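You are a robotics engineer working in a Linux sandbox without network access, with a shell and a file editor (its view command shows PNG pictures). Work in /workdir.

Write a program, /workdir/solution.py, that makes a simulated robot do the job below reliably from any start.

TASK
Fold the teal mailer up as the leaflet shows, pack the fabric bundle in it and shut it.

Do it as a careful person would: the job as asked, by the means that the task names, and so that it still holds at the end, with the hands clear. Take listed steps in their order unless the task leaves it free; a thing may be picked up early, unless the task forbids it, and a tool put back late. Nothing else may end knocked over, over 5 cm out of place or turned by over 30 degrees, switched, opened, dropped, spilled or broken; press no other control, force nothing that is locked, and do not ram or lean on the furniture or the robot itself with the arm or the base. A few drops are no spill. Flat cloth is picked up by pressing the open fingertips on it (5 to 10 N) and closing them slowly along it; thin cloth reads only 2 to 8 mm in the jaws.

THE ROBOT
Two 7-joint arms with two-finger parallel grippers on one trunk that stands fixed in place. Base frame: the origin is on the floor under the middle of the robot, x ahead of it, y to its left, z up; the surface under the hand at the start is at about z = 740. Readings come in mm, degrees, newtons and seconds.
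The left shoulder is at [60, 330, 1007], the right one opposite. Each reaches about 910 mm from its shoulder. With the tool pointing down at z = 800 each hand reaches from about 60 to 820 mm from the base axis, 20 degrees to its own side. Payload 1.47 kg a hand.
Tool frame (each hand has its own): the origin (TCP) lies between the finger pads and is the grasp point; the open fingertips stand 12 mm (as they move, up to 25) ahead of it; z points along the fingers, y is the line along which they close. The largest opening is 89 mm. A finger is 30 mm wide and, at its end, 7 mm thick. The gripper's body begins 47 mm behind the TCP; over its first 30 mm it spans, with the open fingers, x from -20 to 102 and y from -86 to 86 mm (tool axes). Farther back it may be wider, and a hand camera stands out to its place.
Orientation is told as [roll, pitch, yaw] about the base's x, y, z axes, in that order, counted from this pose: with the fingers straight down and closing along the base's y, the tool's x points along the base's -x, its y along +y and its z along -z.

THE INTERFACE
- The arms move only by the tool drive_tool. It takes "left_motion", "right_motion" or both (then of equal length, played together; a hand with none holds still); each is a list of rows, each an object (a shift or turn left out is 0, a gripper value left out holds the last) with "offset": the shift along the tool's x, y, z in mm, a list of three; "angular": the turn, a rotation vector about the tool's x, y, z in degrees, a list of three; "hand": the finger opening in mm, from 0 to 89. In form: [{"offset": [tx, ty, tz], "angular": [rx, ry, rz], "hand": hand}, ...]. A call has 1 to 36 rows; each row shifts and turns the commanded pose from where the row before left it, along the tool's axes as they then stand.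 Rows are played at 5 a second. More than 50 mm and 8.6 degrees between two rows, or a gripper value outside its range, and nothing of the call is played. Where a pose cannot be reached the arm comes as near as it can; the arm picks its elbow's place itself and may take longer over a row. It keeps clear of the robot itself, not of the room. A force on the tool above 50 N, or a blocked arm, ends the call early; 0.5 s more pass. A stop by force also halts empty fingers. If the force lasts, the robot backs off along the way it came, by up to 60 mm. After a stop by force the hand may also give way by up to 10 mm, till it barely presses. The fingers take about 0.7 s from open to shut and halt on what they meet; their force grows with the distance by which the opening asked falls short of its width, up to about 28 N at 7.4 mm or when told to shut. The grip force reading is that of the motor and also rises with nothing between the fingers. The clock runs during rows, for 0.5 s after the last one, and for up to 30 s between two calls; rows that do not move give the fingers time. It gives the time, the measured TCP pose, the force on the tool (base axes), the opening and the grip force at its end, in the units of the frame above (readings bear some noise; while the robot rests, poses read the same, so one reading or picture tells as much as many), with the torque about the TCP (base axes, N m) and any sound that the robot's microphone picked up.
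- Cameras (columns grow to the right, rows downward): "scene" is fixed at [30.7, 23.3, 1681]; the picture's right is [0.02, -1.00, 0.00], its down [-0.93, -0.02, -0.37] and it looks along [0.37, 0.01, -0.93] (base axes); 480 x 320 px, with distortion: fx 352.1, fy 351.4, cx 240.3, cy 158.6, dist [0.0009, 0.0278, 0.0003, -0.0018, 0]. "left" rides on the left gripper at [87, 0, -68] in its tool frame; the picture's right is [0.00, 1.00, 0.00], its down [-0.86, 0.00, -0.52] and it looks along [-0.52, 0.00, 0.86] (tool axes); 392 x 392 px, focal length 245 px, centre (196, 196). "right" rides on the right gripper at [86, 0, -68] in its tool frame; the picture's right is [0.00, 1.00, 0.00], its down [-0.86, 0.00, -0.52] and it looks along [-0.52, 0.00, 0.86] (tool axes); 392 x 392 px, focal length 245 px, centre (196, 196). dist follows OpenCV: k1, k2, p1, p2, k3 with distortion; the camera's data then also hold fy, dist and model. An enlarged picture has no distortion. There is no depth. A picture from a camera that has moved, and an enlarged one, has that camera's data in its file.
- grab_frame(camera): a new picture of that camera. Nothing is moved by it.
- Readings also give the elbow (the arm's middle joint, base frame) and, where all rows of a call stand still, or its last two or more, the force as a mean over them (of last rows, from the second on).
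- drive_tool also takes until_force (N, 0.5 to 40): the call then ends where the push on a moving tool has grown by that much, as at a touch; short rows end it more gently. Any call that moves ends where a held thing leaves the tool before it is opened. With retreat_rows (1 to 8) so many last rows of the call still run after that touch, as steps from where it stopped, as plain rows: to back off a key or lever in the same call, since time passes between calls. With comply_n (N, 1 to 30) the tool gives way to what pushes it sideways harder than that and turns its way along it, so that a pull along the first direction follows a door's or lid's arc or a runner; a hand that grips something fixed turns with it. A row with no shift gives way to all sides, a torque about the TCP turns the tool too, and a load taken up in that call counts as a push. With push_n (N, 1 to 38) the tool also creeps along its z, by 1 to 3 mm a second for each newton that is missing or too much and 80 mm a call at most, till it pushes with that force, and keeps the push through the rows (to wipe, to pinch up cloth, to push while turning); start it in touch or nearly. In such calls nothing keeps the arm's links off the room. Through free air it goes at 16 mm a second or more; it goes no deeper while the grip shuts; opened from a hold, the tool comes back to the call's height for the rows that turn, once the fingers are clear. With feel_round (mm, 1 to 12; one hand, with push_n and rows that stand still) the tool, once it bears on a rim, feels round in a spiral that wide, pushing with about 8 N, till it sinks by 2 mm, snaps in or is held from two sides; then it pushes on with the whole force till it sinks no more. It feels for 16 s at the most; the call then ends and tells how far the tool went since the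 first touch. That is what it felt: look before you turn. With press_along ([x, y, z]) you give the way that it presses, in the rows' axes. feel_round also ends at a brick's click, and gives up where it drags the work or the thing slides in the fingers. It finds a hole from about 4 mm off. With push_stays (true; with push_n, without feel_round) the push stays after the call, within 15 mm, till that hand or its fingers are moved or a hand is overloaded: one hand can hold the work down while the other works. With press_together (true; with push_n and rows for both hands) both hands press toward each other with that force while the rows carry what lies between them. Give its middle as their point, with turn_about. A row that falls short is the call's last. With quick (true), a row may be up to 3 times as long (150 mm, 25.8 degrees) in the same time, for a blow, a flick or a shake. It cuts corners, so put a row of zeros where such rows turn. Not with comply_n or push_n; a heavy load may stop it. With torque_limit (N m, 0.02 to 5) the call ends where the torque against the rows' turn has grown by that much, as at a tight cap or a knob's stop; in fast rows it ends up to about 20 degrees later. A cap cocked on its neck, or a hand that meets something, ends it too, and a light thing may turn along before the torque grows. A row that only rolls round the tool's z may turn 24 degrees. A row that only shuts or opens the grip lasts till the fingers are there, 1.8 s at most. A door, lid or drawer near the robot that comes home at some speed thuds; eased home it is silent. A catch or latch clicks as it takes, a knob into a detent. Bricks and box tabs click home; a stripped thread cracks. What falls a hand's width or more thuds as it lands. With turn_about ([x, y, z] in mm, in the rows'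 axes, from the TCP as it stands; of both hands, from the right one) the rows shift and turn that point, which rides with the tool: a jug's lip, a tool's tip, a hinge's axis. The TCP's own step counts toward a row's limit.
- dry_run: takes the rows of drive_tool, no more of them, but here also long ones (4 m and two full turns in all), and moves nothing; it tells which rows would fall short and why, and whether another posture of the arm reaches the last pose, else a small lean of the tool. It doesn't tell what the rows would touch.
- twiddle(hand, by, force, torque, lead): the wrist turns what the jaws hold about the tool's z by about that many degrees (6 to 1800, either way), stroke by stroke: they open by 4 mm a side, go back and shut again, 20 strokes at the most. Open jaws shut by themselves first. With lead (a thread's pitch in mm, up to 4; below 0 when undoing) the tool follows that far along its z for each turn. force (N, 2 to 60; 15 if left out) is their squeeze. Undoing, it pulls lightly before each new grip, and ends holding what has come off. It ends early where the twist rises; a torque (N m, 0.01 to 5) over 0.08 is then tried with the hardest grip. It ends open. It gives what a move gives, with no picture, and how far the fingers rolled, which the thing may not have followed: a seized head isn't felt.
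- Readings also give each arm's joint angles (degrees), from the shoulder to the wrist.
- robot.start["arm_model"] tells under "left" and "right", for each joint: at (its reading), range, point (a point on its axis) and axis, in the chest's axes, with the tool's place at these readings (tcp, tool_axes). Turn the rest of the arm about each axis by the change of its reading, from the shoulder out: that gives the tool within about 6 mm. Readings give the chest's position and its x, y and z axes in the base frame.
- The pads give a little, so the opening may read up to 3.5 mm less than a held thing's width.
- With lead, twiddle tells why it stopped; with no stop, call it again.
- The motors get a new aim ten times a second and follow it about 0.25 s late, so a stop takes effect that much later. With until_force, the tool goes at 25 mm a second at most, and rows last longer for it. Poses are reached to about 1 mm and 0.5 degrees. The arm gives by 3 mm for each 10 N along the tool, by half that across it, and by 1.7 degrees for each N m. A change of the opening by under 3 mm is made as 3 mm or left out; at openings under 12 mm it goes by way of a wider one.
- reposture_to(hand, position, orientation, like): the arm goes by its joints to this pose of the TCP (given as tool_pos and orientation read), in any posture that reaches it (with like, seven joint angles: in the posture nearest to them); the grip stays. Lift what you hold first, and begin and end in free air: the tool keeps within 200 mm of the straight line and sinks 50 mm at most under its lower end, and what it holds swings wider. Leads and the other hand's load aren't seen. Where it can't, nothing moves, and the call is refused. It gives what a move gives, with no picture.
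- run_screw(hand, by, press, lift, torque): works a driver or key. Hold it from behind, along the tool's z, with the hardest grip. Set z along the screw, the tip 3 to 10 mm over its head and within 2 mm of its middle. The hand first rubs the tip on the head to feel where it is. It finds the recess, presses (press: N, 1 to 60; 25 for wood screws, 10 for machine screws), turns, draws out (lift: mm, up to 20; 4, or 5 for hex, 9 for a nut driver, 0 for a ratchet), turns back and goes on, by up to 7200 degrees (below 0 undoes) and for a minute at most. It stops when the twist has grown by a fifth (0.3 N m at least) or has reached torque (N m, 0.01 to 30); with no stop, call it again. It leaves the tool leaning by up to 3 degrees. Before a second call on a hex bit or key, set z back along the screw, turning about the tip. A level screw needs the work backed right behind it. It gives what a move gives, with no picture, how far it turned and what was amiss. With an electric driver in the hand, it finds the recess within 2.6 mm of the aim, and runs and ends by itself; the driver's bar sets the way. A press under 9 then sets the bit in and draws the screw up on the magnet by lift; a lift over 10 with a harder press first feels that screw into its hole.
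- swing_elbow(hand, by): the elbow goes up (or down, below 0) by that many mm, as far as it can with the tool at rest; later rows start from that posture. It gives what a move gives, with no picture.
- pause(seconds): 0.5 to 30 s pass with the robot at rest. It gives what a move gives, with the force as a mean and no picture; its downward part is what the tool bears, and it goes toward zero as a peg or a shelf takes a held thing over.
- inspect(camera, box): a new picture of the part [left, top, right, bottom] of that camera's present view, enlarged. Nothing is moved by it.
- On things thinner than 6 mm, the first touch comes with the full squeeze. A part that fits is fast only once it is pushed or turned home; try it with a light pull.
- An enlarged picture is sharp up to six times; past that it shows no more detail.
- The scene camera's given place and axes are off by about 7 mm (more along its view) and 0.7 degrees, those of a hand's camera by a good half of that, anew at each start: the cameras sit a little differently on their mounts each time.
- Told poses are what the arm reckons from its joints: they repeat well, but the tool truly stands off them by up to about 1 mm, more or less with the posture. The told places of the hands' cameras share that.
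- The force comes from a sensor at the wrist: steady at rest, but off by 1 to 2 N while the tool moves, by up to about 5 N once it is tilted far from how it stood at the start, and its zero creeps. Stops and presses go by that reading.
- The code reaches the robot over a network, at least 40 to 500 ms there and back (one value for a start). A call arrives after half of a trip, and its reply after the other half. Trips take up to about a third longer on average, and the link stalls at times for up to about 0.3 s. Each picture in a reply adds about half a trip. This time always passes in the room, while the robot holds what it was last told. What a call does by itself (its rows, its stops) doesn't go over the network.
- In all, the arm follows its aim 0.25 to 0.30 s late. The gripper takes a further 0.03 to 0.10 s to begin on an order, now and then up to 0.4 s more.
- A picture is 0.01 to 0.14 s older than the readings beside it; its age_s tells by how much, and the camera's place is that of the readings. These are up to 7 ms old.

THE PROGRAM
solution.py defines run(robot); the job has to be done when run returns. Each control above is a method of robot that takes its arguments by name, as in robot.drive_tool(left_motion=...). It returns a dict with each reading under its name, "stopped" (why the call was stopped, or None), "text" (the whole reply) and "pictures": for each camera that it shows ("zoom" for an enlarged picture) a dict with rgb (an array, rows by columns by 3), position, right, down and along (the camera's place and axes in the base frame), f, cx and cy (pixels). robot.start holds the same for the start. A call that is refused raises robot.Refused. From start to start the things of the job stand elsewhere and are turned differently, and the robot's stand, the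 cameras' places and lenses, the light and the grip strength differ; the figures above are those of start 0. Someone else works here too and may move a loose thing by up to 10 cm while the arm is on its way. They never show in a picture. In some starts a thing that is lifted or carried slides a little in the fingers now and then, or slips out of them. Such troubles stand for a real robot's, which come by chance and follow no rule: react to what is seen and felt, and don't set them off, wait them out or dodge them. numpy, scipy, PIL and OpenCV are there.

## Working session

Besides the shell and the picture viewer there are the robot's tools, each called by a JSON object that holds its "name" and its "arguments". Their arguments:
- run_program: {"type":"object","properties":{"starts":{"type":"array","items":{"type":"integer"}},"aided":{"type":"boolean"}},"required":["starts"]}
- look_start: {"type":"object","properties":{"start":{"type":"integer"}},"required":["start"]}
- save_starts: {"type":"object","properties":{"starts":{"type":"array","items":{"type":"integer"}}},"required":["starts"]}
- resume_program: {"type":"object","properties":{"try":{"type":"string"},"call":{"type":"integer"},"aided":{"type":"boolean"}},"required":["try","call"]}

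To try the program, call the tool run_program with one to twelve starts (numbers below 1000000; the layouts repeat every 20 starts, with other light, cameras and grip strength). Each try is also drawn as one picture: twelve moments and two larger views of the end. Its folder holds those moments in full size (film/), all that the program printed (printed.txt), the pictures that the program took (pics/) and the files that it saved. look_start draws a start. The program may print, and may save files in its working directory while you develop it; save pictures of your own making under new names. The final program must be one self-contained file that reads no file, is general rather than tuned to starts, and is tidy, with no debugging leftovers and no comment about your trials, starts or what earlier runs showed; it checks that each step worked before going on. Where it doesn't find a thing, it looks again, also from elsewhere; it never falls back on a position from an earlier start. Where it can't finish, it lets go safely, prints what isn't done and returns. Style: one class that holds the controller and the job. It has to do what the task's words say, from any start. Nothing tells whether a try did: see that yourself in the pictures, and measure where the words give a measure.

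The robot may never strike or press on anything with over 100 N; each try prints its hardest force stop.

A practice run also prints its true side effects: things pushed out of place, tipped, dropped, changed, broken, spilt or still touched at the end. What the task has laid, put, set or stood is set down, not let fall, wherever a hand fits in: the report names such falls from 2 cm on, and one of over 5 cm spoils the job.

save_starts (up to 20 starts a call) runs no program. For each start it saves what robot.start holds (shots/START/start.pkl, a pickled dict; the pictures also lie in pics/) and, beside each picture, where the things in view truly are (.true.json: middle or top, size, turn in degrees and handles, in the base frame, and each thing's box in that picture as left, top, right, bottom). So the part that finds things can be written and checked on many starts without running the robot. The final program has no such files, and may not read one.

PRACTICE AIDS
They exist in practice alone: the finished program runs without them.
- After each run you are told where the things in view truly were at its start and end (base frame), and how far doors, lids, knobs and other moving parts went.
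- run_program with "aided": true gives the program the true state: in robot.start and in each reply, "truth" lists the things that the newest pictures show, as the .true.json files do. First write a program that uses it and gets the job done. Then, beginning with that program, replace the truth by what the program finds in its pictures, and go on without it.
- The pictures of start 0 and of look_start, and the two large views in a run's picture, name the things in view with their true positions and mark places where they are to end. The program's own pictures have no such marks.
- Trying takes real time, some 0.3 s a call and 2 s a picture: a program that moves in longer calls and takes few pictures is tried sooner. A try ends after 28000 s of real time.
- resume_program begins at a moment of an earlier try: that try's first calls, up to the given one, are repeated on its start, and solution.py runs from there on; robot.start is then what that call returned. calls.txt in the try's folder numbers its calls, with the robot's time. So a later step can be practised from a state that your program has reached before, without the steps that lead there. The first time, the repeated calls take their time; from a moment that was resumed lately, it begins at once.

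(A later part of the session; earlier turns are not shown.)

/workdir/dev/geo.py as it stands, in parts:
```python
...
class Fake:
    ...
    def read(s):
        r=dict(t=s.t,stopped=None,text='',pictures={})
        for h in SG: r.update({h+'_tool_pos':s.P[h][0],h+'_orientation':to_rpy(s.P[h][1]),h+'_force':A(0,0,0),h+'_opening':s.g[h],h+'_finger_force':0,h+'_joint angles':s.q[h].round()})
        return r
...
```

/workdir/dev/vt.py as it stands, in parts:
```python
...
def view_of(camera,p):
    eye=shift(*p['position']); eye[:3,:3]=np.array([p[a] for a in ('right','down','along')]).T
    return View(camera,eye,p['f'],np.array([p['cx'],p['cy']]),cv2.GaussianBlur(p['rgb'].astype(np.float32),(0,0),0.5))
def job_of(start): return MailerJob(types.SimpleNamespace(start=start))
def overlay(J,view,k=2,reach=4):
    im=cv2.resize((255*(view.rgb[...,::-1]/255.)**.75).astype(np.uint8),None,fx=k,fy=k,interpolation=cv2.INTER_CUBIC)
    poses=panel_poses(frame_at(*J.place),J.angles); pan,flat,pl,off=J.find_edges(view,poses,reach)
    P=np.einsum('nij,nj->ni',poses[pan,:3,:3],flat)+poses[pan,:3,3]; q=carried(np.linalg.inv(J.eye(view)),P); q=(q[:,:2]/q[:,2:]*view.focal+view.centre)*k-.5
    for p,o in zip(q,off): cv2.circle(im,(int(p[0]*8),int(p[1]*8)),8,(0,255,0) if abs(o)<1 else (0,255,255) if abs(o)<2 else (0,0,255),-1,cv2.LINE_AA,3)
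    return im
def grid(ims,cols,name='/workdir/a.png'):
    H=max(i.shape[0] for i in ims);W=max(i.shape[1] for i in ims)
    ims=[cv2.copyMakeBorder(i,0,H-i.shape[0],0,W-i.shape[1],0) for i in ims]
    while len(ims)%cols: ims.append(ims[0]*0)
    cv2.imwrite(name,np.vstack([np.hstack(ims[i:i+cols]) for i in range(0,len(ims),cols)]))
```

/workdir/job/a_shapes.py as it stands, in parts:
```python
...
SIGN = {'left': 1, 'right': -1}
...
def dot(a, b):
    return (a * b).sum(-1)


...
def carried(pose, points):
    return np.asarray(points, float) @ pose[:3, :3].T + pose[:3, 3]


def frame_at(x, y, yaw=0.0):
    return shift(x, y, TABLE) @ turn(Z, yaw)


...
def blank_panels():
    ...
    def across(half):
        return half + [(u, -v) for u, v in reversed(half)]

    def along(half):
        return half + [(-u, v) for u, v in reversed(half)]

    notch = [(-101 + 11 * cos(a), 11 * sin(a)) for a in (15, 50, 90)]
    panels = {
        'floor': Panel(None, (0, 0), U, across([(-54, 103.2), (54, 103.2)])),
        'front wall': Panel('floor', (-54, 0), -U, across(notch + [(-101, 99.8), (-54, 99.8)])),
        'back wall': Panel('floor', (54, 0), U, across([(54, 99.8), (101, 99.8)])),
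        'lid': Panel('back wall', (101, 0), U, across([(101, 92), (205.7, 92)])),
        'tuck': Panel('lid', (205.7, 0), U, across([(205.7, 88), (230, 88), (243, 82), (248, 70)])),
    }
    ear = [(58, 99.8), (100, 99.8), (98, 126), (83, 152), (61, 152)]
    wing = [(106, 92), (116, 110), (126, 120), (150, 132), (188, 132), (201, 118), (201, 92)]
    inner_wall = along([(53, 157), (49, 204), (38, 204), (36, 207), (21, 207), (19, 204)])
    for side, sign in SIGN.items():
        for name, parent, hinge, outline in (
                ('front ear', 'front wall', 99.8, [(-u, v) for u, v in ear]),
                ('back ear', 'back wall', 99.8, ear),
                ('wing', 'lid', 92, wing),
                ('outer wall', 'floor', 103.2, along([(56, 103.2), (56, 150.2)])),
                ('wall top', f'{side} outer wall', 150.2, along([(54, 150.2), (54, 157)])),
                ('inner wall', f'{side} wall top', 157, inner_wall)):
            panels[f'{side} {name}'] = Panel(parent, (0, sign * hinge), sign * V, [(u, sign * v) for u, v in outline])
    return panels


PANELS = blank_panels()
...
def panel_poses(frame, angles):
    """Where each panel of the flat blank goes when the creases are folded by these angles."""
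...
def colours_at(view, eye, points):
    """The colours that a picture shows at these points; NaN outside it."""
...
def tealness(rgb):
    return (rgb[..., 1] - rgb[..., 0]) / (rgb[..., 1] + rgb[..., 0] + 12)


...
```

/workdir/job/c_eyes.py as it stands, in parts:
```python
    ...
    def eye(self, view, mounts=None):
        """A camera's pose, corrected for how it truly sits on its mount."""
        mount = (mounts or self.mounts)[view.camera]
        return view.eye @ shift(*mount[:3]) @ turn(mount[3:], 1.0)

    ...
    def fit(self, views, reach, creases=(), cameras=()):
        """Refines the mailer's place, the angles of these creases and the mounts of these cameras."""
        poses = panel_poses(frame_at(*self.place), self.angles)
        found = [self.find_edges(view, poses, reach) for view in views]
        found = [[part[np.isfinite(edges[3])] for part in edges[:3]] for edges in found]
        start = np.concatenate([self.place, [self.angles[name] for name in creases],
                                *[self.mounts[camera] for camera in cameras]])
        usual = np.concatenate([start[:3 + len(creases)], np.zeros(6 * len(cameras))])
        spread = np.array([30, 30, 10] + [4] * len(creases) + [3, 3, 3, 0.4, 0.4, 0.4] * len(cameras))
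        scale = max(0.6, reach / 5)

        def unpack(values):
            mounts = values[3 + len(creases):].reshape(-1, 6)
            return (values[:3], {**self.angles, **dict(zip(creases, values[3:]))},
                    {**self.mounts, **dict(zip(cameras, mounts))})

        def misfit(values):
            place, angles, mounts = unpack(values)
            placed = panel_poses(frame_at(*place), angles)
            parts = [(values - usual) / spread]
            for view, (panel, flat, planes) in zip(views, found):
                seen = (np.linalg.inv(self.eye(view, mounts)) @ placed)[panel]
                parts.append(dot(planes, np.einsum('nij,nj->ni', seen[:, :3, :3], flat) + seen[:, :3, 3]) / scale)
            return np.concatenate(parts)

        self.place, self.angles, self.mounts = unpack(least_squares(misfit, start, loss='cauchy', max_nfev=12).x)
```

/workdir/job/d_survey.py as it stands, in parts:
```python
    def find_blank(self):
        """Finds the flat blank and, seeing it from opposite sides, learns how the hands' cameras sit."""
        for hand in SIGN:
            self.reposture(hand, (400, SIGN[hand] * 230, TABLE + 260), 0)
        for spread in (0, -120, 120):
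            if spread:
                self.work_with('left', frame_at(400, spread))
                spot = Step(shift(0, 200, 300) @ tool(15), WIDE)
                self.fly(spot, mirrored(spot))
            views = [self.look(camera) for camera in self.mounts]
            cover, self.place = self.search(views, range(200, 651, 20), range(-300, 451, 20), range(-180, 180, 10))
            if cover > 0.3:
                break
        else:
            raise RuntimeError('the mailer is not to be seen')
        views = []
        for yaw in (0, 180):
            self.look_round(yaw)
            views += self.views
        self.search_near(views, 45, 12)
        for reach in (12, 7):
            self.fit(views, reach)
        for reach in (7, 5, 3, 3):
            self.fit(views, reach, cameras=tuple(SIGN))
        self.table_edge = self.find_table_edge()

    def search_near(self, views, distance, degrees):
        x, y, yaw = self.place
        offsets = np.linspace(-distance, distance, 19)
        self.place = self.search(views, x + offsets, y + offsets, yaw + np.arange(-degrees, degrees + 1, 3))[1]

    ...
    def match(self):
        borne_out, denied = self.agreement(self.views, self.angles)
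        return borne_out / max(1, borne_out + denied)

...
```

```bash
cd /workdir; for s in 2 3 12; do echo == $s; cat runs/054_start$s/log.txt | cut -c1-230; cat runs/054_start$s/printed.txt | tail -5| cut -c1-250; done; ls runs/054_start2; cat show.sh; cat dev/vt.py
```

```text
== 2
  6 t10 fly H[-59.8 124.9 247.3]e[ 0.2 -0.1 -0.5]F[0.1 0.  0. ]g89 O[ -59.8 -124.8  248.7]e[0.2 0.2 0.9]F[ 0.4 -0.2  0.2]g89
  7 t10 look_round H[-59.7 124.9 247.3]e[0.1 0.  0. ]F[0. 0. 0.]g89 O[ -59.8 -124.8  248.7]e[0. 0. 0.]F[ 0.5 -0.1  0.2]g89
  10 t12 fly H[-89.9 169.8 278.2]e[ 0.1 -0.2  0.4]F[-0.1  0.2 -0.1]g89 O[ -90.1 -250.   277.9]e[-0.1 -0.1  0.1]F[ 0.   0.  -0.1]g89
  13 t23 fly H[100.5 125.8 247.8]e[0.5 0.8 0. ]F[-0.1  0.1  0.2]g89 O[ 100.5 -126.2  247.5]e[ 0.5 -1.2 -0.3]F[ 0.4  0.1 -0.2]g89
  14 t24 look_round H[100.2 125.8 248. ]e[-0.3  0.   0.2]F[-0.1 -0.1  0.1]g89 O[ 100.1 -126.5  247.5]e[-0.4 -0.3  0. ]F[ 0.3  0.  -0.1]g89
# edge 228.6 [  6.   -7.  -11.6  -0.5  -0.5   1.4] [12.2 -0.2  5.7  0.1 -1.3  0.5]
#1 call 16 t24 start: place [415.2  30.4 100.5] err [-3.8 -2.6 -1.2] match 0.88 
  19 t29 fly H[328.5 209.2 278. ]e[-1.5 -0.8  0.2]F[ 0.  -0.5  0.4]g89 O[ 520.2 -166.1  248. ]e[-0.3 -0.3  0.2]F[0.  0.2 0.1]g89
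  21 t36 fly H[562.  140.  115.3]e[ 0.1  0.6 -1.5]F[ 0.3 -0.2 -0.3]g80 O[ 520.1 -166.   248. ]e[0. 0. 0.]F[-0.3 -0.1  0.1]g89
  23 t37 take_bundle H[568.2 130.8  51.4]e[-0.6 -0.7  0.6]F[ 0.3 -0.2  0.1]g80 O[ 520.1 -166.   248. ]e[0. 0. 0.]F[-0.2  0.   0.2]g89
  24 t39 take_bundle H[568.1 131.5  19.2]e[-0.7  0.   0.4]F[ 0.5 -0.2  0.2]g80 O[ 520.1 -166.   248. ]e[0. 0. 0.]F[ 0.  -0.1  0.2]g89
  26 t41 grip_bundle H[568.1 131.2  13.2]e[-0.7 -0.3  1.2]F[0.3 0.  0.6]g52 O[ 520.1 -166.   248. ]e[0. 0. 0.]F[-0.1 -0.1  0.1]g89
  27 t44 park_bundle H[530.3 255.7  24.5]e[-0.2  0.7  0.5]F[ 0.2 -0.3 -0.6]g52 O[ 520. -166.  248.]e[-0.1  0.   0. ]F[0.1 0.1 0.2]g89
  STOP stopped in row 3 (right hand): the force on the tool changed by as much as was asked; the commanded pose now lies on the
  28 t46 park_bundle H[530.7 255.7  12.8]e[0. 0. 0.]F[ 0.4 -0.4  0.4]g52 O[ 520.1 -166.1  248. ]e[0. 0. 0.]F[ 0.  -0.1  0.2]g89
  29 t48 park_bundle H[529.2 254.6  90.9]e[-1.4 -0.4  0.1]F[ 0.2 -0.3 -0.2]g80 O[ 520.1 -166.   248. ]e[0.  0.1 0. ]F[0.1 0.  0.1]g89
  30 t51 fly H[ 99.4 124.8 247.8]e[-0.6 -0.2  0. ]F[0.  0.1 0.3]g89 O[ -61.1 -124.6  247.6]e[-1.2  0.4 -0.2]F[ 0.4 -0.1  0.3]g89
  31 t52 look_round H[ 99.4 124.8 247.9]e[0.  0.  0.1]F[0.  0.4 0.2]g89 O[ -60.6 -124.8  247.7]e[ 0.5 -0.2  0.1]F[ 0.3  0.2 -0.1]g89
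#2 call 33 t52 clear the bundle out of the way: place [415.1  30.3 100.6] err [-3.9 -2.9 -0.9] match 0.71 T=-0(+5) RIW=0(+4)
  35 t55 fly H[329.5 210.  277.7]e[-0.5  0.  -0.1]F[-0.2  0.2  0.5]g89 O[358.1 -91.6 247.6]e[0.3 0.  0. ]F[ 0.4 -0.1  0.1]g89
  STOP stopped in row 6 (right hand): the force on the tool passed its limit at 55 N (the readings are from after the stop); th
  37 t60 fly H[325.   63.4 243.5]e[0. 0. 0.]F[0.4 0.8 0.1]g60 O[432.1 -15.6 225.1]e[0. 0. 0.]F[0.1 0.  0.6]g60
  38 t62 fly H[ 21.4 125.6 250. ]e[1.4 0.4 2.2]F[-0.1  0.3  0.2]g89 O[ -61.4 -124.3  249.5]e[-1.3  0.9  1.7]F[ 0.2 -0.1 -0.1]g89
  39 t63 look_round H[ 21.5 125.7 249.9]e[ 0.1  0.1 -0.1]F[0.1 0.2 0.3]g89 O[ -61.5 -124.3  249.5]e[-0.1  0.   0. ]F[ 0.3 -0.1  0. ]g89
#3 call 41 t63 lay the blank in front of the robot: place [416.3  31.  100.5] err [-2.7 -2.2 -1. ] match 0.72 LW=0(-4) LIW=-0(+4) RW=0(-4)
  !! left hand out of reach, approached as far as the arm can: row 4 (row 4: the arm would meet the other arm; short by 6.0 mm and 0.0 degrees)
  42 t66 fly H[377.6  52.5 235.3]e[0. 0. 0.]F[ 2.1 13.   0.9]g60 O[412.8 -27.2 237.4]e[0. 0. 0.]F[ -0.1 -11.7   0.5]g60
  43 t68 fly H[ 19.3 119.7 252.4]e[-0.8 -5.8  4.6]F[0.1 0.4 0.4]g89 O[ -63.3 -120.   250.8]e[-3.1  5.5  3. ]F[ 0.4  0.2 -0.1]g89
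  44 t69 look_round H[ 18.9 119.4 252.5]e[-0.4 -0.3  0.1]F[0.  0.2 0.6]g89 O[ -63.2 -119.7  250.8]e[0.1 0.3 0. ]F[ 0.4  0.4 -0.1]g89
#4 call 46 t69 lay the blank in front of the robot: place [416.1  30.7 100.6] err [-2.9 -2.5 -1. ] match 0.72 LW=0(-4) LIW=-0(+5) RW=0(-4)
  !! left hand out of reach, approached as far as the arm can: row 4 (row 4: the arm would meet the other arm; short by 19.0 mm and 1.0 degrees)
  !! right hand out of reach, approached as far as the arm can: row 4 (row 4: the arm would meet the other arm; short by 10.0 mm and 3.0 degrees)
  47 t73 fly H[387.8  66.9 237.1]e[0. 0. 0.]F[ 9.2 25.3  0.4]g60 O[404.7 -35.1 236.7]e[0. 0. 0.]F[ -8.9 -25.    0.5]g60
  48 t74 fly H[ 18.  112.2 254.2]e[ -2.3 -13.5   6.4]F[0.1 0.2 0.3]g89 O[ -61.4 -116.5  253.4]e[-1.1  9.1  5.6]F[ 0.7  0.5 -0.1]g89
  49 t75 look_round H[ 17.8 111.9 254.4]e[-0.2 -0.3  0.2]F[0.2 0.1 0.3]g89 O[ -61.3 -116.2  253.6]e[0.1 0.3 0.2]F[0.5 0.2 0.3]g89
#5 call 51 t75 lay the blank in front of the robot: place [416.5  30.6 100.6] err [-2.5 -2.6 -1. ] match 0.73 LW=0(-5) LIW=-0(+4) RW=0(-6) RWT=0(-3)
Trouble while trying to lay the blank in front of the robot: stopped in row 6 (right hand): the force on the tool passed its limit at 55 N (the readings are from after the stop); the commanded pose is now the measured one
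Trouble while trying to lay the blank in front of the robot: a pose is out of reach
Trouble while trying to lay the blank in front of the robot: a pose is out of reach
Not done: lay the blank in front of the robot, and all that follows it (three tries did not do it).
== 3
  6 t10 fly H[-60.1 125.2 247.2]e[-0.1  0.2 -0.6]F[-0.2  0.3  0.2]g89 O[ -60.6 -125.   249.1]e[-0.6  0.   1.3]F[ 0.2 -0.3  0. ]g89
  7 t11 look_round H[-60.  125.2 247.2]e[0.1 0.  0. ]F[-0.2  0.3  0.1]g89 O[ -60.3 -125.4  249.1]e[ 0.3 -0.4  0. ]F[ 0.2 -0.3  0.2]g89
  10 t13 fly H[ -9.6 149.8 277.8]e[ 0.4 -0.2  0. ]F[-0.5  0.5  0.2]g89 O[  -9.9 -271.3  277.4]e[ 0.1 -1.3 -0.4]F[-0.1  0.   0.4]g89
  13 t24 fly H[100.6 125.5 248.3]e[0.6 0.5 0.5]F[-0.2  0.1  0.2]g89 O[  99.3 -124.5  248.6]e[-0.7  0.5  0.8]F[-0.1 -0.1  0. ]g89
  14 t25 look_round H[100.5 125.2 248.2]e[-0.1 -0.3 -0.1]F[-0.1  0.   0.1]g89 O[  99.2 -124.4  248.2]e[-0.1  0.1 -0.4]F[ 0.1 -0.4 -0.1]g89
# edge 181.8 [ -0.5   0.1 -17.   -0.4   0.2  -0. ] [ 0.2 -1.8  2.8 -0.6  0.3 -0.2]
#1 call 16 t25 start: place [351.1 117.4 -34.3] err [0.5 0.8 0.1] match 0.81 
  19 t30 fly H[412.3 162.8 116.1]e[ 0.7  1.3 -0.8]F[0.  0.3 0.2]g80 O[ 440.4 -185.3  248.3]e[-0.2  0.2  0. ]F[-0.1 -0.2  0.2]g89
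  21 t31 take_bundle H[412.  160.6  51.4]e[-0.  -0.5  0.5]F[-0.1  0.3  0.4]g80 O[ 440.5 -185.3  248.3]e[0.1 0.  0. ]F[0.1 0.  0. ]g89
  22 t33 take_bundle H[412.2 160.3  19.4]e[ 0.2 -0.8  0.5]F[-0.1  0.3  0. ]g80 O[ 440.5 -185.3  248.3]e[0.1 0.  0. ]F[0.1 0.1 0.1]g89
  24 t35 grip_bundle H[412.1 160.2  12.8]e[ 0.1 -0.9  0.8]F[0.1 0.1 0.4]g52 O[ 440.5 -185.3  248.3]e[0.1 0.  0. ]F[ 0.3 -0.2  0.2]g89
  25 t38 park_bundle H[492.4 254.2  24.3]e[ 0.4 -0.8  0.3]F[ 0.   0.2 -0.6]g52 O[ 440.6 -185.3  248.2]e[ 0.2  0.  -0.1]F[ 0.4 -0.1  0.2]g89
  STOP stopped in row 3 (right hand): the force on the tool changed by as much as was asked; the commanded pose now lies on the
  26 t40 park_bundle H[492.7 253.9  12.8]e[0. 0. 0.]F[0.3 0.5 0.5]g52 O[ 440.5 -185.3  248.3]e[0. 0. 0.]F[0.2 0.2 0.1]g89
  27 t42 park_bundle H[490.8 255.2  90.6]e[-1.2  0.2 -0.3]F[-0.3  0.5 -0.1]g80 O[ 440.6 -185.2  248.3]e[0.1 0.1 0. ]F[ 0.1 -0.3  0.3]g89
  28 t44 fly H[ 99.9 125.2 247.5]e[-0.1  0.2 -0.3]F[-0.2  0.3  0.1]g89 O[  98.7 -124.6  247.3]e[-1.3  0.4 -0.5]F[ 0.1 -0.3  0.3]g89
  29 t45 look_round H[ 99.9 125.1 247.5]e[ 0.  -0.1  0. ]F[-0.2  0.5  0.1]g89 O[  98.8 -125.   247.4]e[ 0.1 -0.4  0.1]F[ 0.1 -0.1  0.3]g89
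#2 call 31 t45 clear the bundle out of the way: place [351.7 118.6 -34. ] err [1.1 2.  0.3] match 0.83 LFE=-0(-5) LBE=0(-21) LW=0(+12) LOW=0(-9) LWT=0(+13)
  33 t50 fly H[359.5 270.8  16.6]e[ 0.2  0.  -0.3]F[0.1 0.5 0.5]g60 O[341.8 -37.2  16.6]e[-0.2  0.4 -0.3]F[-0.1 -0.3  0.3]g60
  34 t52 play H[360.  271.4   3. ]e[0.7 0.4 1.7]F[-1.   1.5  3.8]g60 O[342.7 -36.7   3.2]e[0.7 0.9 1.8]F[-1.3  0.6  4.2]g60
  35 t56 play H[241.6 122.9   2.9]e[-0.5  0.5  1.4]F[1.1 3.3 6.2]g61 O[ 382.9 -122.2    1.9]e[ 0.9 -0.1  0.5]F[-0.4  0.1  2.7]g60
  36 t58 play H[233.9 130.1   4. ]e[-0.2 -0.1  0.1]F[ 0.5  0.5 -0.1]g60 O[ 390.7 -130.1    3.8]e[ 0.8  0.  -0.1]F[ 0.1 -0.1 -0.2]g60
  37 t61 fly H[ 99.5 124.7 248.6]e[-0.5 -0.4  0.8]F[0.1 0.8 0.2]g89 O[ 101.3 -124.6  248.3]e[1.2 0.3 0.5]F[-0.3 -0.1 -0.1]g89
  38 t61 look_round H[ 99.9 124.8 248.5]e[ 0.4  0.1 -0.1]F[-0.1  0.7  0.2]g89 O[ 101.2 -124.6  248.2]e[ 0.   0.  -0.1]F[ 0.2 -0.5 -0.1]g89
#3 call 40 t61 lay the blank in front of the robot: place [320.2   2.1  -0.7] err [0.2 0.1 0.4] match 0.82 BW=-0(-5) L=0(+8) LW=0(+17) LOW=0(-4) LIW=-0(+5) RBE=0(+12) RW=0(+23) RWT=0(-3) RIW=0(+4)
The mailer is folded, packed and shut.
== 12
  6 t10 fly H[-59.8 125.2 248.1]e[0.2 0.2 0.3]F[-0.2  0.1 -0.2]g89 O[ -60.3 -124.3  248.3]e[-0.3  0.7  0.5]F[-0.1  0.  -0.2]g89
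  7 t11 look_round H[-59.8 125.2 248.1]e[0. 0. 0.]F[-0.3  0.3 -0.2]g89 O[ -59.9 -124.7  248.3]e[ 0.4 -0.4  0. ]F[-0.2  0.  -0.3]g89
  10 t14 fly H[-30.3 149.8 278.1]e[-0.3 -0.2  0.3]F[0. 0. 0.]g89 O[ -29.7 -270.4  278.2]e[ 0.3 -0.4  0.4]F[-0.5  0.1 -0.2]g89
  13 t24 fly H[ 99.9 124.6 247.6]e[-0.1 -0.4 -0.2]F[-0.3 -0.1  0.4]g89 O[  99.9 -124.3  247.5]e[-0.1  0.7 -0.3]F[-0.2 -0.7  0.3]g89
  14 t25 look_round H[ 99.6 124.4 247.8]e[-0.3 -0.2  0.2]F[-0.4 -0.2  0.4]g89 O[  99.9 -124.3  247.6]e[0.  0.  0.1]F[-0.2 -0.5  0.1]g89
# edge 233.9 [ 2.1  2.  -1.4  0.2  0.1 -0.2] [-3.6  1.4 -3.8 -0.1 -0.3  0.3]
#1 call 16 t25 start: place [352.5  67.3  27.4] err [-0.3 -0.4 -0.3] match 0.87 
  18 t32 fly H[330.1 209.6 277.2]e[ 0.1 -0.4 -0.6]F[-0.4 -0.2  0.1]g89 O[ 329.8 -211.1  277.5]e[-0.2 -1.1 -0.3]F[0.1 0.1 0.1]g89
  21 t43 fly H[420.2 229.5 248.1]e[ 0.1 -0.5  0.3]F[-0.1  0.1 -0.3]g89 O[ 400.4 -280.6  248.7]e[ 0.3 -0.6  0.9]F[ 0.  -0.3  0.2]g89
  24 t46 fly H[440.5 301.8 117.2]e[-0.5 -0.3  0.3]F[-0.1 -0.1 -0.3]g80 O[ 400.3 -280.3  248.9]e[-0.1  0.3  0.2]F[-0.3 -0.2  0.2]g89
  26 t48 take_bundle H[438.5 305.7  50.4]e[ 0.8  0.  -0.5]F[-0.3  0.4 -0.7]g80 O[ 400.5 -280.3  248.8]e[ 0.2  0.  -0.1]F[-0.1 -0.1  0.1]g89
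  27 t50 take_bundle H[438.3 305.7  18.6]e[ 0.6  0.  -0.3]F[0.  0.2 0. ]g80 O[ 400.5 -280.3  248.8]e[ 0.2  0.  -0.1]F[0.  0.1 0.2]g89
  29 t52 grip_bundle H[438.3 305.7  11.9]e[ 0.6  0.  -0.1]F[-0.2  0.4 -0.1]g52 O[ 400.5 -280.2  248.8]e[ 0.2  0.1 -0.1]F[-0.1 -0.2  0.2]g89
  30 t55 park_bundle H[536.6 253.9  23.1]e[ 0.7 -1.2 -0.9]F[-0.2  0.  -1.2]g52 O[ 400.6 -280.2  248.8]e[ 0.3  0.1 -0.1]F[0.1 0.  0.1]g89
  STOP stopped in row 3 (right hand): the force on the tool changed by as much as was asked; the commanded pose now lies on the
  31 t57 park_bundle H[536.6 254.8  11.8]e[0. 0. 0.]F[ 0.1 -0.1 -0.3]g52 O[ 400.5 -280.2  248.8]e[0. 0. 0.]F[-0.1  0.1  0.3]g89
  32 t59 park_bundle H[535.5 255.   90.9]e[-0.4  0.1 -0. ]F[-0.4 -0.4 -0.4]g80 O[ 400.5 -280.2  248.8]e[0. 0. 0.]F[-0.2  0.1  0. ]g89
  33 t62 fly H[-60.4 125.6 247.5]e[-0.3  0.6 -0.3]F[-0.3 -0.2  0.1]g89 O[ -59.8 -124.7  247.9]e[0.2 0.2 0.1]F[-0.2  0.1 -0.5]g89
  34 t63 look_round H[-60.4 125.6 247.6]e[0.  0.  0.1]F[-0.2 -0.3 -0.1]g89 O[ -59.9 -124.6  248.1]e[-0.1  0.1  0.2]F[-0.3  0.1 -0.4]g89
#2 call 36 t63 clear the bundle out of the way: place [352.5  67.   27.4] err [-0.3 -0.8 -0.3] match 0.95 LFE=-0(+7) LOW=0(-4) LWT=0(+4) LIW=0(+6) RIW=0(+3)
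  38 t67 fly H[330.3 209.7 278.2]e[ 0.2 -0.3  0.4]F[-0.4  0.2  0.1]g89 O[ 330.1 -210.9  278.4]e[ 0.2 -1.   0.6]F[-0.2  0.  -0.4]g89
  41 t78 fly H[362.  221.7  16.7]e[-0.2 -0.3 -0.2]F[-0.4  0.1 -0.1]g60 O[345.5 -86.4  16.8]e[ 2.1  0.1 -0.1]F[-0.1  0.1 -0.5]g60
  42 t80 play H[362.1 221.8   3.1]e[-0.1 -0.3  1.6]F[-3.4  0.6  7.2]g61 O[344.1 -86.4   2.8]e[0.6 0.1 1.4]F[ 0.  -0.7  3.1]g60
  43 t81 nudge H[362.3 221.4   3.3]e[ 0.1 -0.6  1. ]F[-2.3  0.1  4.8]g60 O[344.1 -86.4   2.8]e[0.6 0.1 1.4]F[ 0.  -0.7  3.4]g60
  44 t83 nudge H[362.3 221.4   3.4]e[ 0.1 -0.6  1.1]F[-2.3  0.1  4.6]g60 O[344.1 -86.4   2.8]e[0.6 0.1 1.8]F[ 0.  -0.6  3.4]g60
  45 t84 nudge H[362.3 221.4   3.4]e[ 0.1 -0.6  1.1]F[-2.  -0.1  4.5]g60 O[344.3 -86.8   2.6]e[ 0.8 -0.2  1.9]F[-1.6 -1.1  4.6]g60
  46 t88 play H[426.2 122.2   3.3]e[ 0.3 -0.   0.8]F[-1.3  3.6  5.1]g61 O[ 286.1 -123.1    2. ]e[ 0.1 -1.   1.2]F[ 1.7 -1.4  4.9]g61
  47 t89 play H[434.3 129.7   3.5]e[ 0.4 -0.4 -0.4]F[-0.1 -0.4  0.7]g60 O[ 277.7 -130.4    3.4]e[-0.3 -0.4 -0.5]F[-0.4  0.8  0.9]g60
  48 t92 fly H[100.2 125.  247.8]e[0.2 0.  0. ]F[-0.1 -0.2  0.1]g89 O[  99.5 -126.3  248.2]e[-0.6 -1.3  0.4]F[-0.2 -0.4 -0.5]g89
  49 t94 look_round H[100.1 125.  247.7]e[-0.1  0.  -0.1]F[-0.1 -0.2  0.1]g89 O[  99.2 -126.3  248.3]e[-0.3  0.   0.1]F[-0.2 -0.4 -0.7]g89
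#3 call 51 t94 lay the blank in front of the robot: place [360.9   0.1   0.7] err [-1.1 -0.8 -0.4] match 0.87 BW=0(-4) L=0(+4) LBE=0(-9) LW=0(+16) LOW=0(-4) LIW=-0(+5) RBE=0(-11) RW=0(+16) ROW=0(-4) RIW=-0(+6)
The mailer is folded, packed and shut.
calls.txt
film
film.png
log.txt
pics
printed.txt
solution.py
sv01.pkl
sv02.pkl
sv03.pkl
sv04.pkl
sv05.pkl
#!/bin/bash
# montage of the zoom / other pictures of the last run: show.sh cols [pattern] [from] [to]
cd /workdir; d=${RUN:-$(ls -d runs/* | tail -1)}
python3 - "$d" "$@" <<'P'
import sys,glob,cv2,numpy as np,os
d=sys.argv[1];cols=int(sys.argv[2]);pat=sys.argv[3] if len(sys.argv)>3 else '*'
fs=[f for f in sorted(glob.glob(f'{d}/pics/{pat}.png')) if not os.path.basename(f).startswith('000')]
a=int(sys.argv[4]) if len(sys.argv)>4 else 0;b=int(sys.argv[5]) if len(sys.argv)>5 else None
fs=fs[a:b];ims=[]
for f in fs:
    im=cv2.imread(f);im=(255*(im/255.)**.75).astype(np.uint8);cv2.putText(im,os.path.basename(f)[:-4],(4,14),0,.5,(0,255,255),1);ims.append(im)
H=max(i.shape[0] for i in ims);W=max(i.shape[1] for i in ims)
ims=[cv2.copyMakeBorder(i,0,H-i.shape[0],0,W-i.shape[1],0) for i in ims]
while len(ims)%cols: ims.append(ims[0]*0)
cv2.imwrite('a.png',np.vstack([np.hstack(ims[i:i+cols]) for i in range(0,len(ims),cols)]))
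print(d,len(fs))
P
"offline vision helpers"
import sys,pickle,json,glob,os,time,types
import numpy as np,cv2
np.set_printoptions(precision=2,suppress=True,linewidth=200)
exec(''.join(open(f).read() for f in sorted(glob.glob('/workdir/job/[a-y]_*.py'))))
def view_of(camera,p):
    eye=shift(*p['position']); eye[:3,:3]=np.array([p[a] for a in ('right','down','along')]).T
    return View(camera,eye,p['f'],np.array([p['cx'],p['cy']]),cv2.GaussianBlur(p['rgb'].astype(np.float32),(0,0),0.5))
def job_of(start): return MailerJob(types.SimpleNamespace(start=start))
def overlay(J,view,k=2,reach=4):
    im=cv2.resize((255*(view.rgb[...,::-1]/255.)**.75).astype(np.uint8),None,fx=k,fy=k,interpolation=cv2.INTER_CUBIC)
    poses=panel_poses(frame_at(*J.place),J.angles); pan,flat,pl,off=J.find_edges(view,poses,reach)
    P=np.einsum('nij,nj->ni',poses[pan,:3,:3],flat)+poses[pan,:3,3]; q=carried(np.linalg.inv(J.eye(view)),P); q=(q[:,:2]/q[:,2:]*view.focal+view.centre)*k-.5
    for p,o in zip(q,off): cv2.circle(im,(int(p[0]*8),int(p[1]*8)),8,(0,255,0) if abs(o)<1 else (0,255,255) if abs(o)<2 else (0,0,255),-1,cv2.LINE_AA,3)
    return im
def grid(ims,cols,name='/workdir/a.png'):
    H=max(i.shape[0] for i in ims);W=max(i.shape[1] for i in ims)
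    ims=[cv2.copyMakeBorder(i,0,H-i.shape[0],0,W-i.shape[1],0) for i in ims]
    while len(ims)%cols: ims.append(ims[0]*0)
    cv2.imwrite(name,np.vstack([np.hstack(ims[i:i+cols]) for i in range(0,len(ims),cols)]))
```

```bash
cd /workdir; cat > dev/v2.py <<'E'
exec(open('/workdir/dev/vt.py').read())
import sys
d=sys.argv[1]; k=int(sys.argv[2])
S=pickle.load(open(f'{d}/sv{k:02d}.pkl','rb'))
J=job_of(pickle.load(open('/workdir/shots/0/start.pkl','rb')))
J.__dict__.update(S['after'])
print(S['truth'][0],J.place,[c for c,p in S['taken']])
vs=[view_of(c,p) for c,p in S['taken'] if c!='scene'][-4:]
grid([overlay(J,v) for v in vs],2)
E
python3 dev/v2.py runs/054_start2 1
```

```text
[418.99  33.   101.74] [415.19  30.44 100.51] ['left', 'right', 'scene', 'left', 'right', 'left', 'right']
```

View /workdir/a.png

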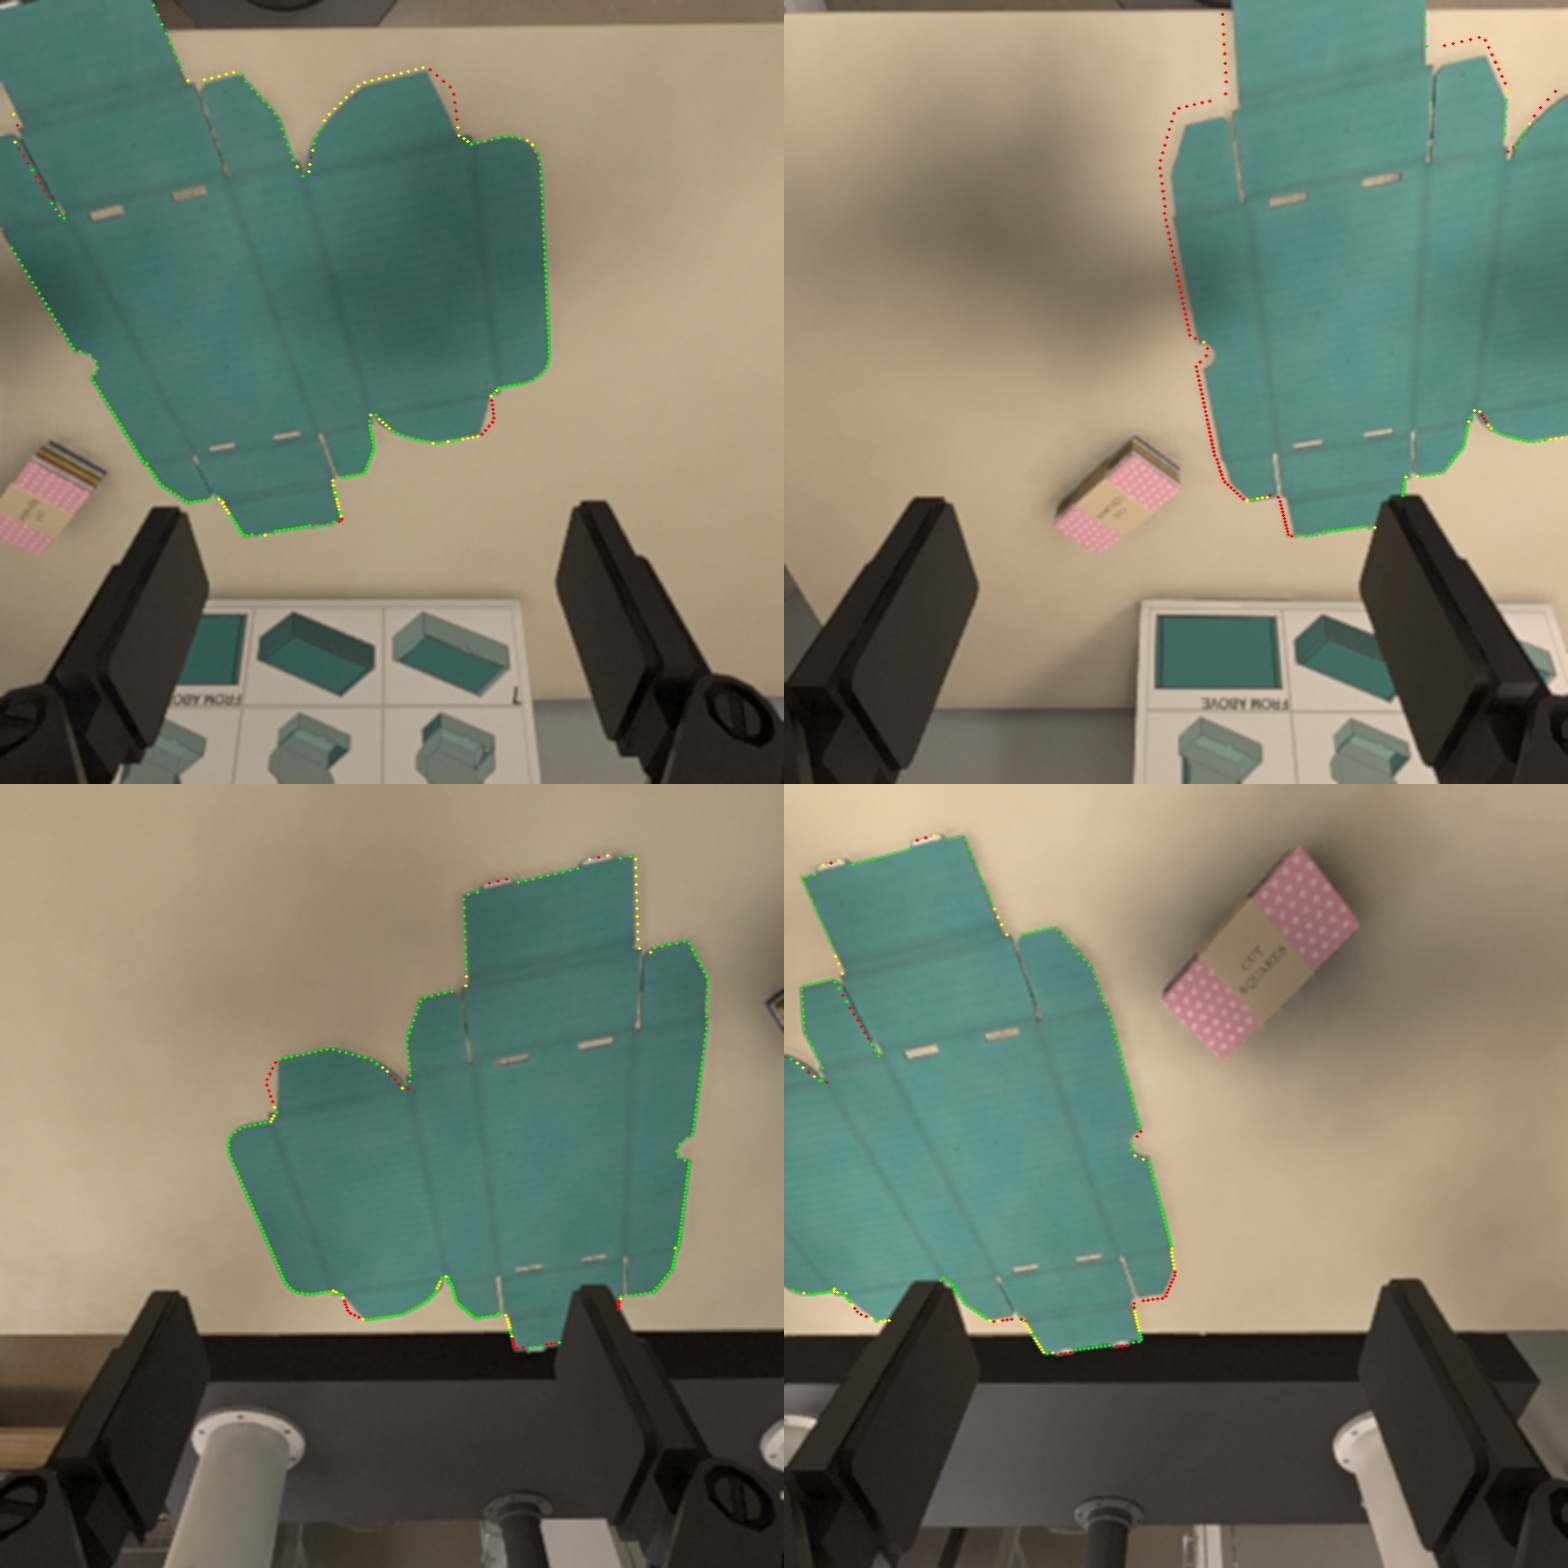

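```bash
cd /workdir; python3 - <<'E'
import re
p='job/c_eyes.py'; s=open(p).read()
old=s[s.index("        spread = np.array([30, 30, 10]"):]
new='''        spread = np.array([30, 30, 10] + [3] * len(creases) + [1.5, 1.5, 4, 0.15, 0.15, 0.15] * len(cameras))
        scale = max(0.7, reach / 3) if reach > 3 else 0.7

        def unpack(values):
            mounts = values[3 + len(creases):].reshape(-1, 6)
            return (values[:3], {**self.angles, **dict(zip(creases, values[3:]))},
                    {**self.mounts, **dict(zip(cameras, mounts))})

        def misfit(values):
            place, angles, mounts = unpack(values)
            placed = panel_poses(frame_at(*place), angles)
            parts = [(values - usual) / spread]
            for view, (panel, flat, planes) in zip(views, found):
                seen = (np.linalg.inv(self.eye(view, mounts)) @ placed)[panel]
                off = dot(planes, np.einsum('nij,nj->ni', seen[:, :3, :3], flat) + seen[:, :3, 3]) / scale
                parts.append(np.sign(off) * np.sqrt(np.log1p(off ** 2)))
            return np.concatenate(parts)

        self.place, self.angles, self.mounts = unpack(least_squares(misfit, start, x_scale=spread, max_nfev=15).x)
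'''
s=s.replace(old,new); open(p,'w').write(s)
p='job/d_survey.py'; s=open(p).read()
s=s.replace('''        for reach in (12, 7):
            self.fit(views, reach)
        for reach in (7, 5, 3, 3):
            self.fit(views, reach, cameras=tuple(SIGN))
''','''        self.calibrate(views)
''').replace('''    def search_near(''','''    def calibrate(self, views):
        self.fit(views, 16)
        for reach in (16, 12, 8, 5, 3, 3):
            self.fit(views, reach, cameras=tuple(SIGN))

    def search_near(''')
open(p,'w').write(s)
E
cat > dev/v3.py <<'E'
exec(open('/workdir/dev/vt.py').read())
acc=[]
K=4
g=np.stack(np.meshgrid(np.arange(-115,260,1/K),np.arange(-215,215,1/K),3.0),-1)[:,:,0]
for st in (2,3,12):
    S=pickle.load(open(f'runs/054_start{st}/sv01.pkl','rb'))
    J=job_of(pickle.load(open('/workdir/shots/0/start.pkl','rb')))
    vs=[view_of(c,p) for c,p in S['taken'] if c!='scene'][-4:]
    J.place=S['truth'][0]+(5,-4,2); t=time.time()
    J.calibrate(vs); J.views=vs
    print(st,J.place-S['truth'][0],J.mounts['left'],J.mounts['right'],round(J.match(),2),round(time.time()-t,1))
    for v in vs:
        c=colours_at(v,J.eye(v),carried(frame_at(*J.place),g)); acc.append(np.clip(tealness(c),-0.05,0.3))
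m=np.nanmedian(acc,0); np.save('/tmp/m.npy',m)
im=cv2.cvtColor(np.nan_to_num((m+.05)/.35*255).astype(np.uint8),cv2.COLOR_GRAY2BGR)
for p in PANELS.values(): cv2.polylines(im,[((np.array(p.outline)+(115,215))*K).astype(np.int32)],True,(0,0,255),1)
cv2.imwrite('a.png',im[215*K:])
E
python3 dev/v3.py 2>&1 | grep -v -i warn
```

```text
2 [-2.91 -2.63 -0.78] [  4.57  -6.21 -11.55  -0.42  -0.22   1.02] [ 7.   -2.89  3.42 -0.21 -0.55  0.25] 0.8 3.3
3 [0.76 1.08 0.13] [ -0.29   0.22 -16.89  -0.42   0.22  -0.12] [ 1.54  0.71  2.86 -0.35  0.27 -0.12] 0.89 2.8
12 [-0.38 -0.43 -0.34] [ 2.27  1.3  -1.4   0.14  0.09 -0.15] [-3.71  1.52 -3.76 -0.11 -0.29  0.24] 0.9 2.0
```

View /workdir/a.png

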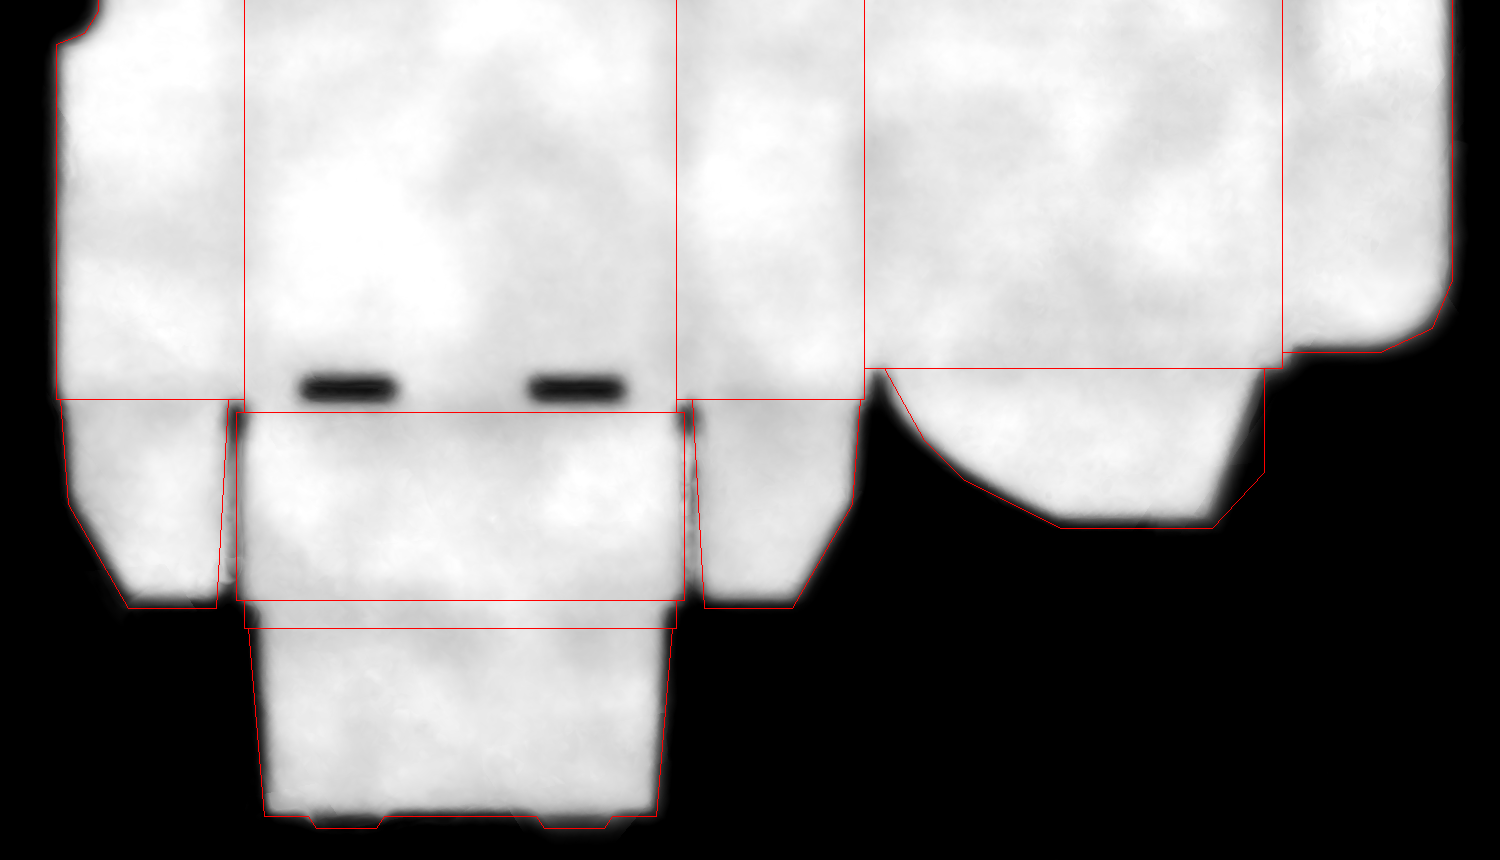

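```bash
cd /workdir; python3 - <<'E'
p='job/a_shapes.py'; s=open(p).read()
s=s.replace("across([(205.7, 88), (230, 88), (243, 82), (248, 70)])","across([(205.7, 87.6), (229, 87.6), (242, 82.5), (247.5, 69)])")
s=s.replace("ear = [(58, 99.8), (100, 99.8), (98, 126), (83, 152), (61, 152)]","ear = [(58, 99.8), (100, 99.8), (98.3, 124.5), (82.7, 151), (60.5, 151)]")
s=s.replace("wing = [(106, 92), (116, 110), (126, 120), (150, 132), (188, 132), (201, 118), (201, 92)]","wing = [(105.5, 92), (115, 108), (129, 119.5), (150, 130.3), (187.3, 130.3), (201, 92)]")
s=s.replace("inner_wall = along([(53, 157), (49, 204), (38, 204), (36, 207), (21, 207), (19, 204)])","inner_wall = along([(51, 157), (48.7, 203.5)])")
s=s.replace("along([(56, 103.2), (56, 150.2)])","along([(54.5, 103.2), (54.5, 150.2)])").replace("along([(54, 150.2), (54, 157)])","along([(51.3, 150.2), (51.3, 157)])")
open(p,'w').write(s)
E
cat > dev/v4.py <<'E'
exec(open('/workdir/dev/vt.py').read())
for st in (2,3,12):
    S=pickle.load(open(f'runs/054_start{st}/sv01.pkl','rb'))
    J=job_of(pickle.load(open('/workdir/shots/0/start.pkl','rb')))
    tk=[(c,p) for c,p in S['taken'] if c!='scene']
    for c,p in tk:
        v=view_of(c,p); J.place=S['truth'][0].copy(); J.mounts[c]=np.zeros(6)
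        for r in (16,12,8,5,3,3): J.fit([v],r)
        J.views=[v]; print(st,c,np.array(p['position']),J.place-S['truth'][0],round(J.match(),2),p['f'],p.get('age_s'))
    vs=[view_of(c,p) for c,p in tk][-4:]
    J.place=S['truth'][0]+(5,-4,2); J.calibrate(vs); J.views=vs
    print(st,J.place-S['truth'][0],J.mounts['left'],J.mounts['right'],round(J.match(),2))
    print(S['things']['teal mailer'])
E
python3 dev/v4.py 2>&1 | grep -v -i warn; grep -h -A3 '"teal mailer"' shots/2/pics/*scene*.true.json | head -5 | cut -c1-300
```

```text
2 left [ 313.1  229.2 1067.8] [ 5.05 -8.17  0.38] 0.68 245.3 0.104
2 right [ 311.6 -230.5 1067.8] [-1.69  0.07  0.08] 0.98 245.3 0.096
2 left [ 273.6  164.3 1067.3] [ 1.63 -5.36  0.14] 0.56 245.3 0.096
2 right [ 272.   -85.3 1069. ] [-0.73 -0.46 -0.08] 0.97 245.3 0.104
2 left [ 606.5  165.3 1067.9] [-8.68  5.03 -0.3 ] 0.5 245.3 0.096
2 right [ 605.   -86.9 1068.1] [-3.41  2.4  -0.19] 0.92 245.3 0.105
2 [-2.35 -2.19 -0.74] [  4.72  -4.2  -10.59  -0.13  -0.24   0.96] [ 5.84 -2.52  4.17 -0.13 -0.44  0.26] 0.86
{'name': 'teal mailer', 'centre': [419.0, 33.0, 741.0], 'size': [206.0, 108.0, 3.0], 'yaw': 11.0, 'tilt': 0, 'foot_top_z': [740.0, 743.0]}
3 left [ 314.5  231.1 1066.2] [-9.02  2.37  0.57] 0.58 245.3 0.048
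3 right [ 314.6 -229.1 1068. ] [-1.57  0.7  -0.48] 0.99 245.3 0.051
3 left [ 194.4  186.  1064.8] [-2.25 -6.58  0.5 ] 0.4 245.3 0.034
3 right [ 194.4  -64.5 1069.8] [-2.21 -1.44 -0.34] 0.99 245.3 0.03
3 left [ 525.5  185.5 1066. ] [ 2.39 -4.56  0.94] 0.46 245.3 0.044
3 right [ 526.9  -64.  1068.7] [ 6.23  6.12 -0.44] 0.94 245.3 0.03
3 [0.79 1.34 0.05] [  1.18  -0.06 -14.63  -0.44   0.02  -0.07] [ 2.24  0.56  3.69 -0.39  0.26 -0.27] 0.96
{'name': 'teal mailer', 'centre': [351.0, 117.0, 741.0], 'size': [206.0, 108.0, 3.0], 'yaw': -124.0, 'tilt': 0, 'foot_top_z': [740.0, 743.0]}
12 left [ 314.3  229.8 1067.3] [-1.48 -2.45 -0.55] 1.0 245.3 0.024
12 right [ 313.3 -232.  1067.9] [-2.33  5.14 -0.41] 0.93 245.3 0.022
12 left [ 214.4  184.8 1068. ] [-0.59 -3.12 -0.49] 1.0 245.3 0.031
12 right [ 213.6  -66.4 1069. ] [-3.14  5.4  -0.35] 0.95 245.3 0.033
12 left [ 547.1  184.2 1067.5] [-0.27  2.07 -0.46] 0.93 245.3 0.048
12 right [ 546.3  -66.  1068.4] [ 1.13 -6.27 -0.12] 0.96 245.3 0.05
12 [-0.28 -0.51 -0.39] [ 1.54  0.25 -0.17  0.01  0.16 -0.04] [-4.94  2.58 -2.41  0.04 -0.12  0.2 ] 0.96
{'name': 'teal mailer', 'centre': [353.0, 68.0, 741.0], 'size': [206.0, 108.0, 3.0], 'yaw': -62.0, 'tilt': 0, 'foot_top_z': [740.0, 743.0]}
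{"time_s": 0.0, "things": [{"name": "teal mailer", "centre": [419.0, 33.0, 741.0], "size": [206.0, 108.0, 3.0], "yaw": 11.0, "tilt": 0, "foot_top_z": [740.0, 743.0], "box": [221, 145, 259, 214]}, {"name": "fabric bundle", "centre": [565.0, -135.0, 755.0], "size": [104.0, 52.0, 29.0], "yaw": -44.0, "
```

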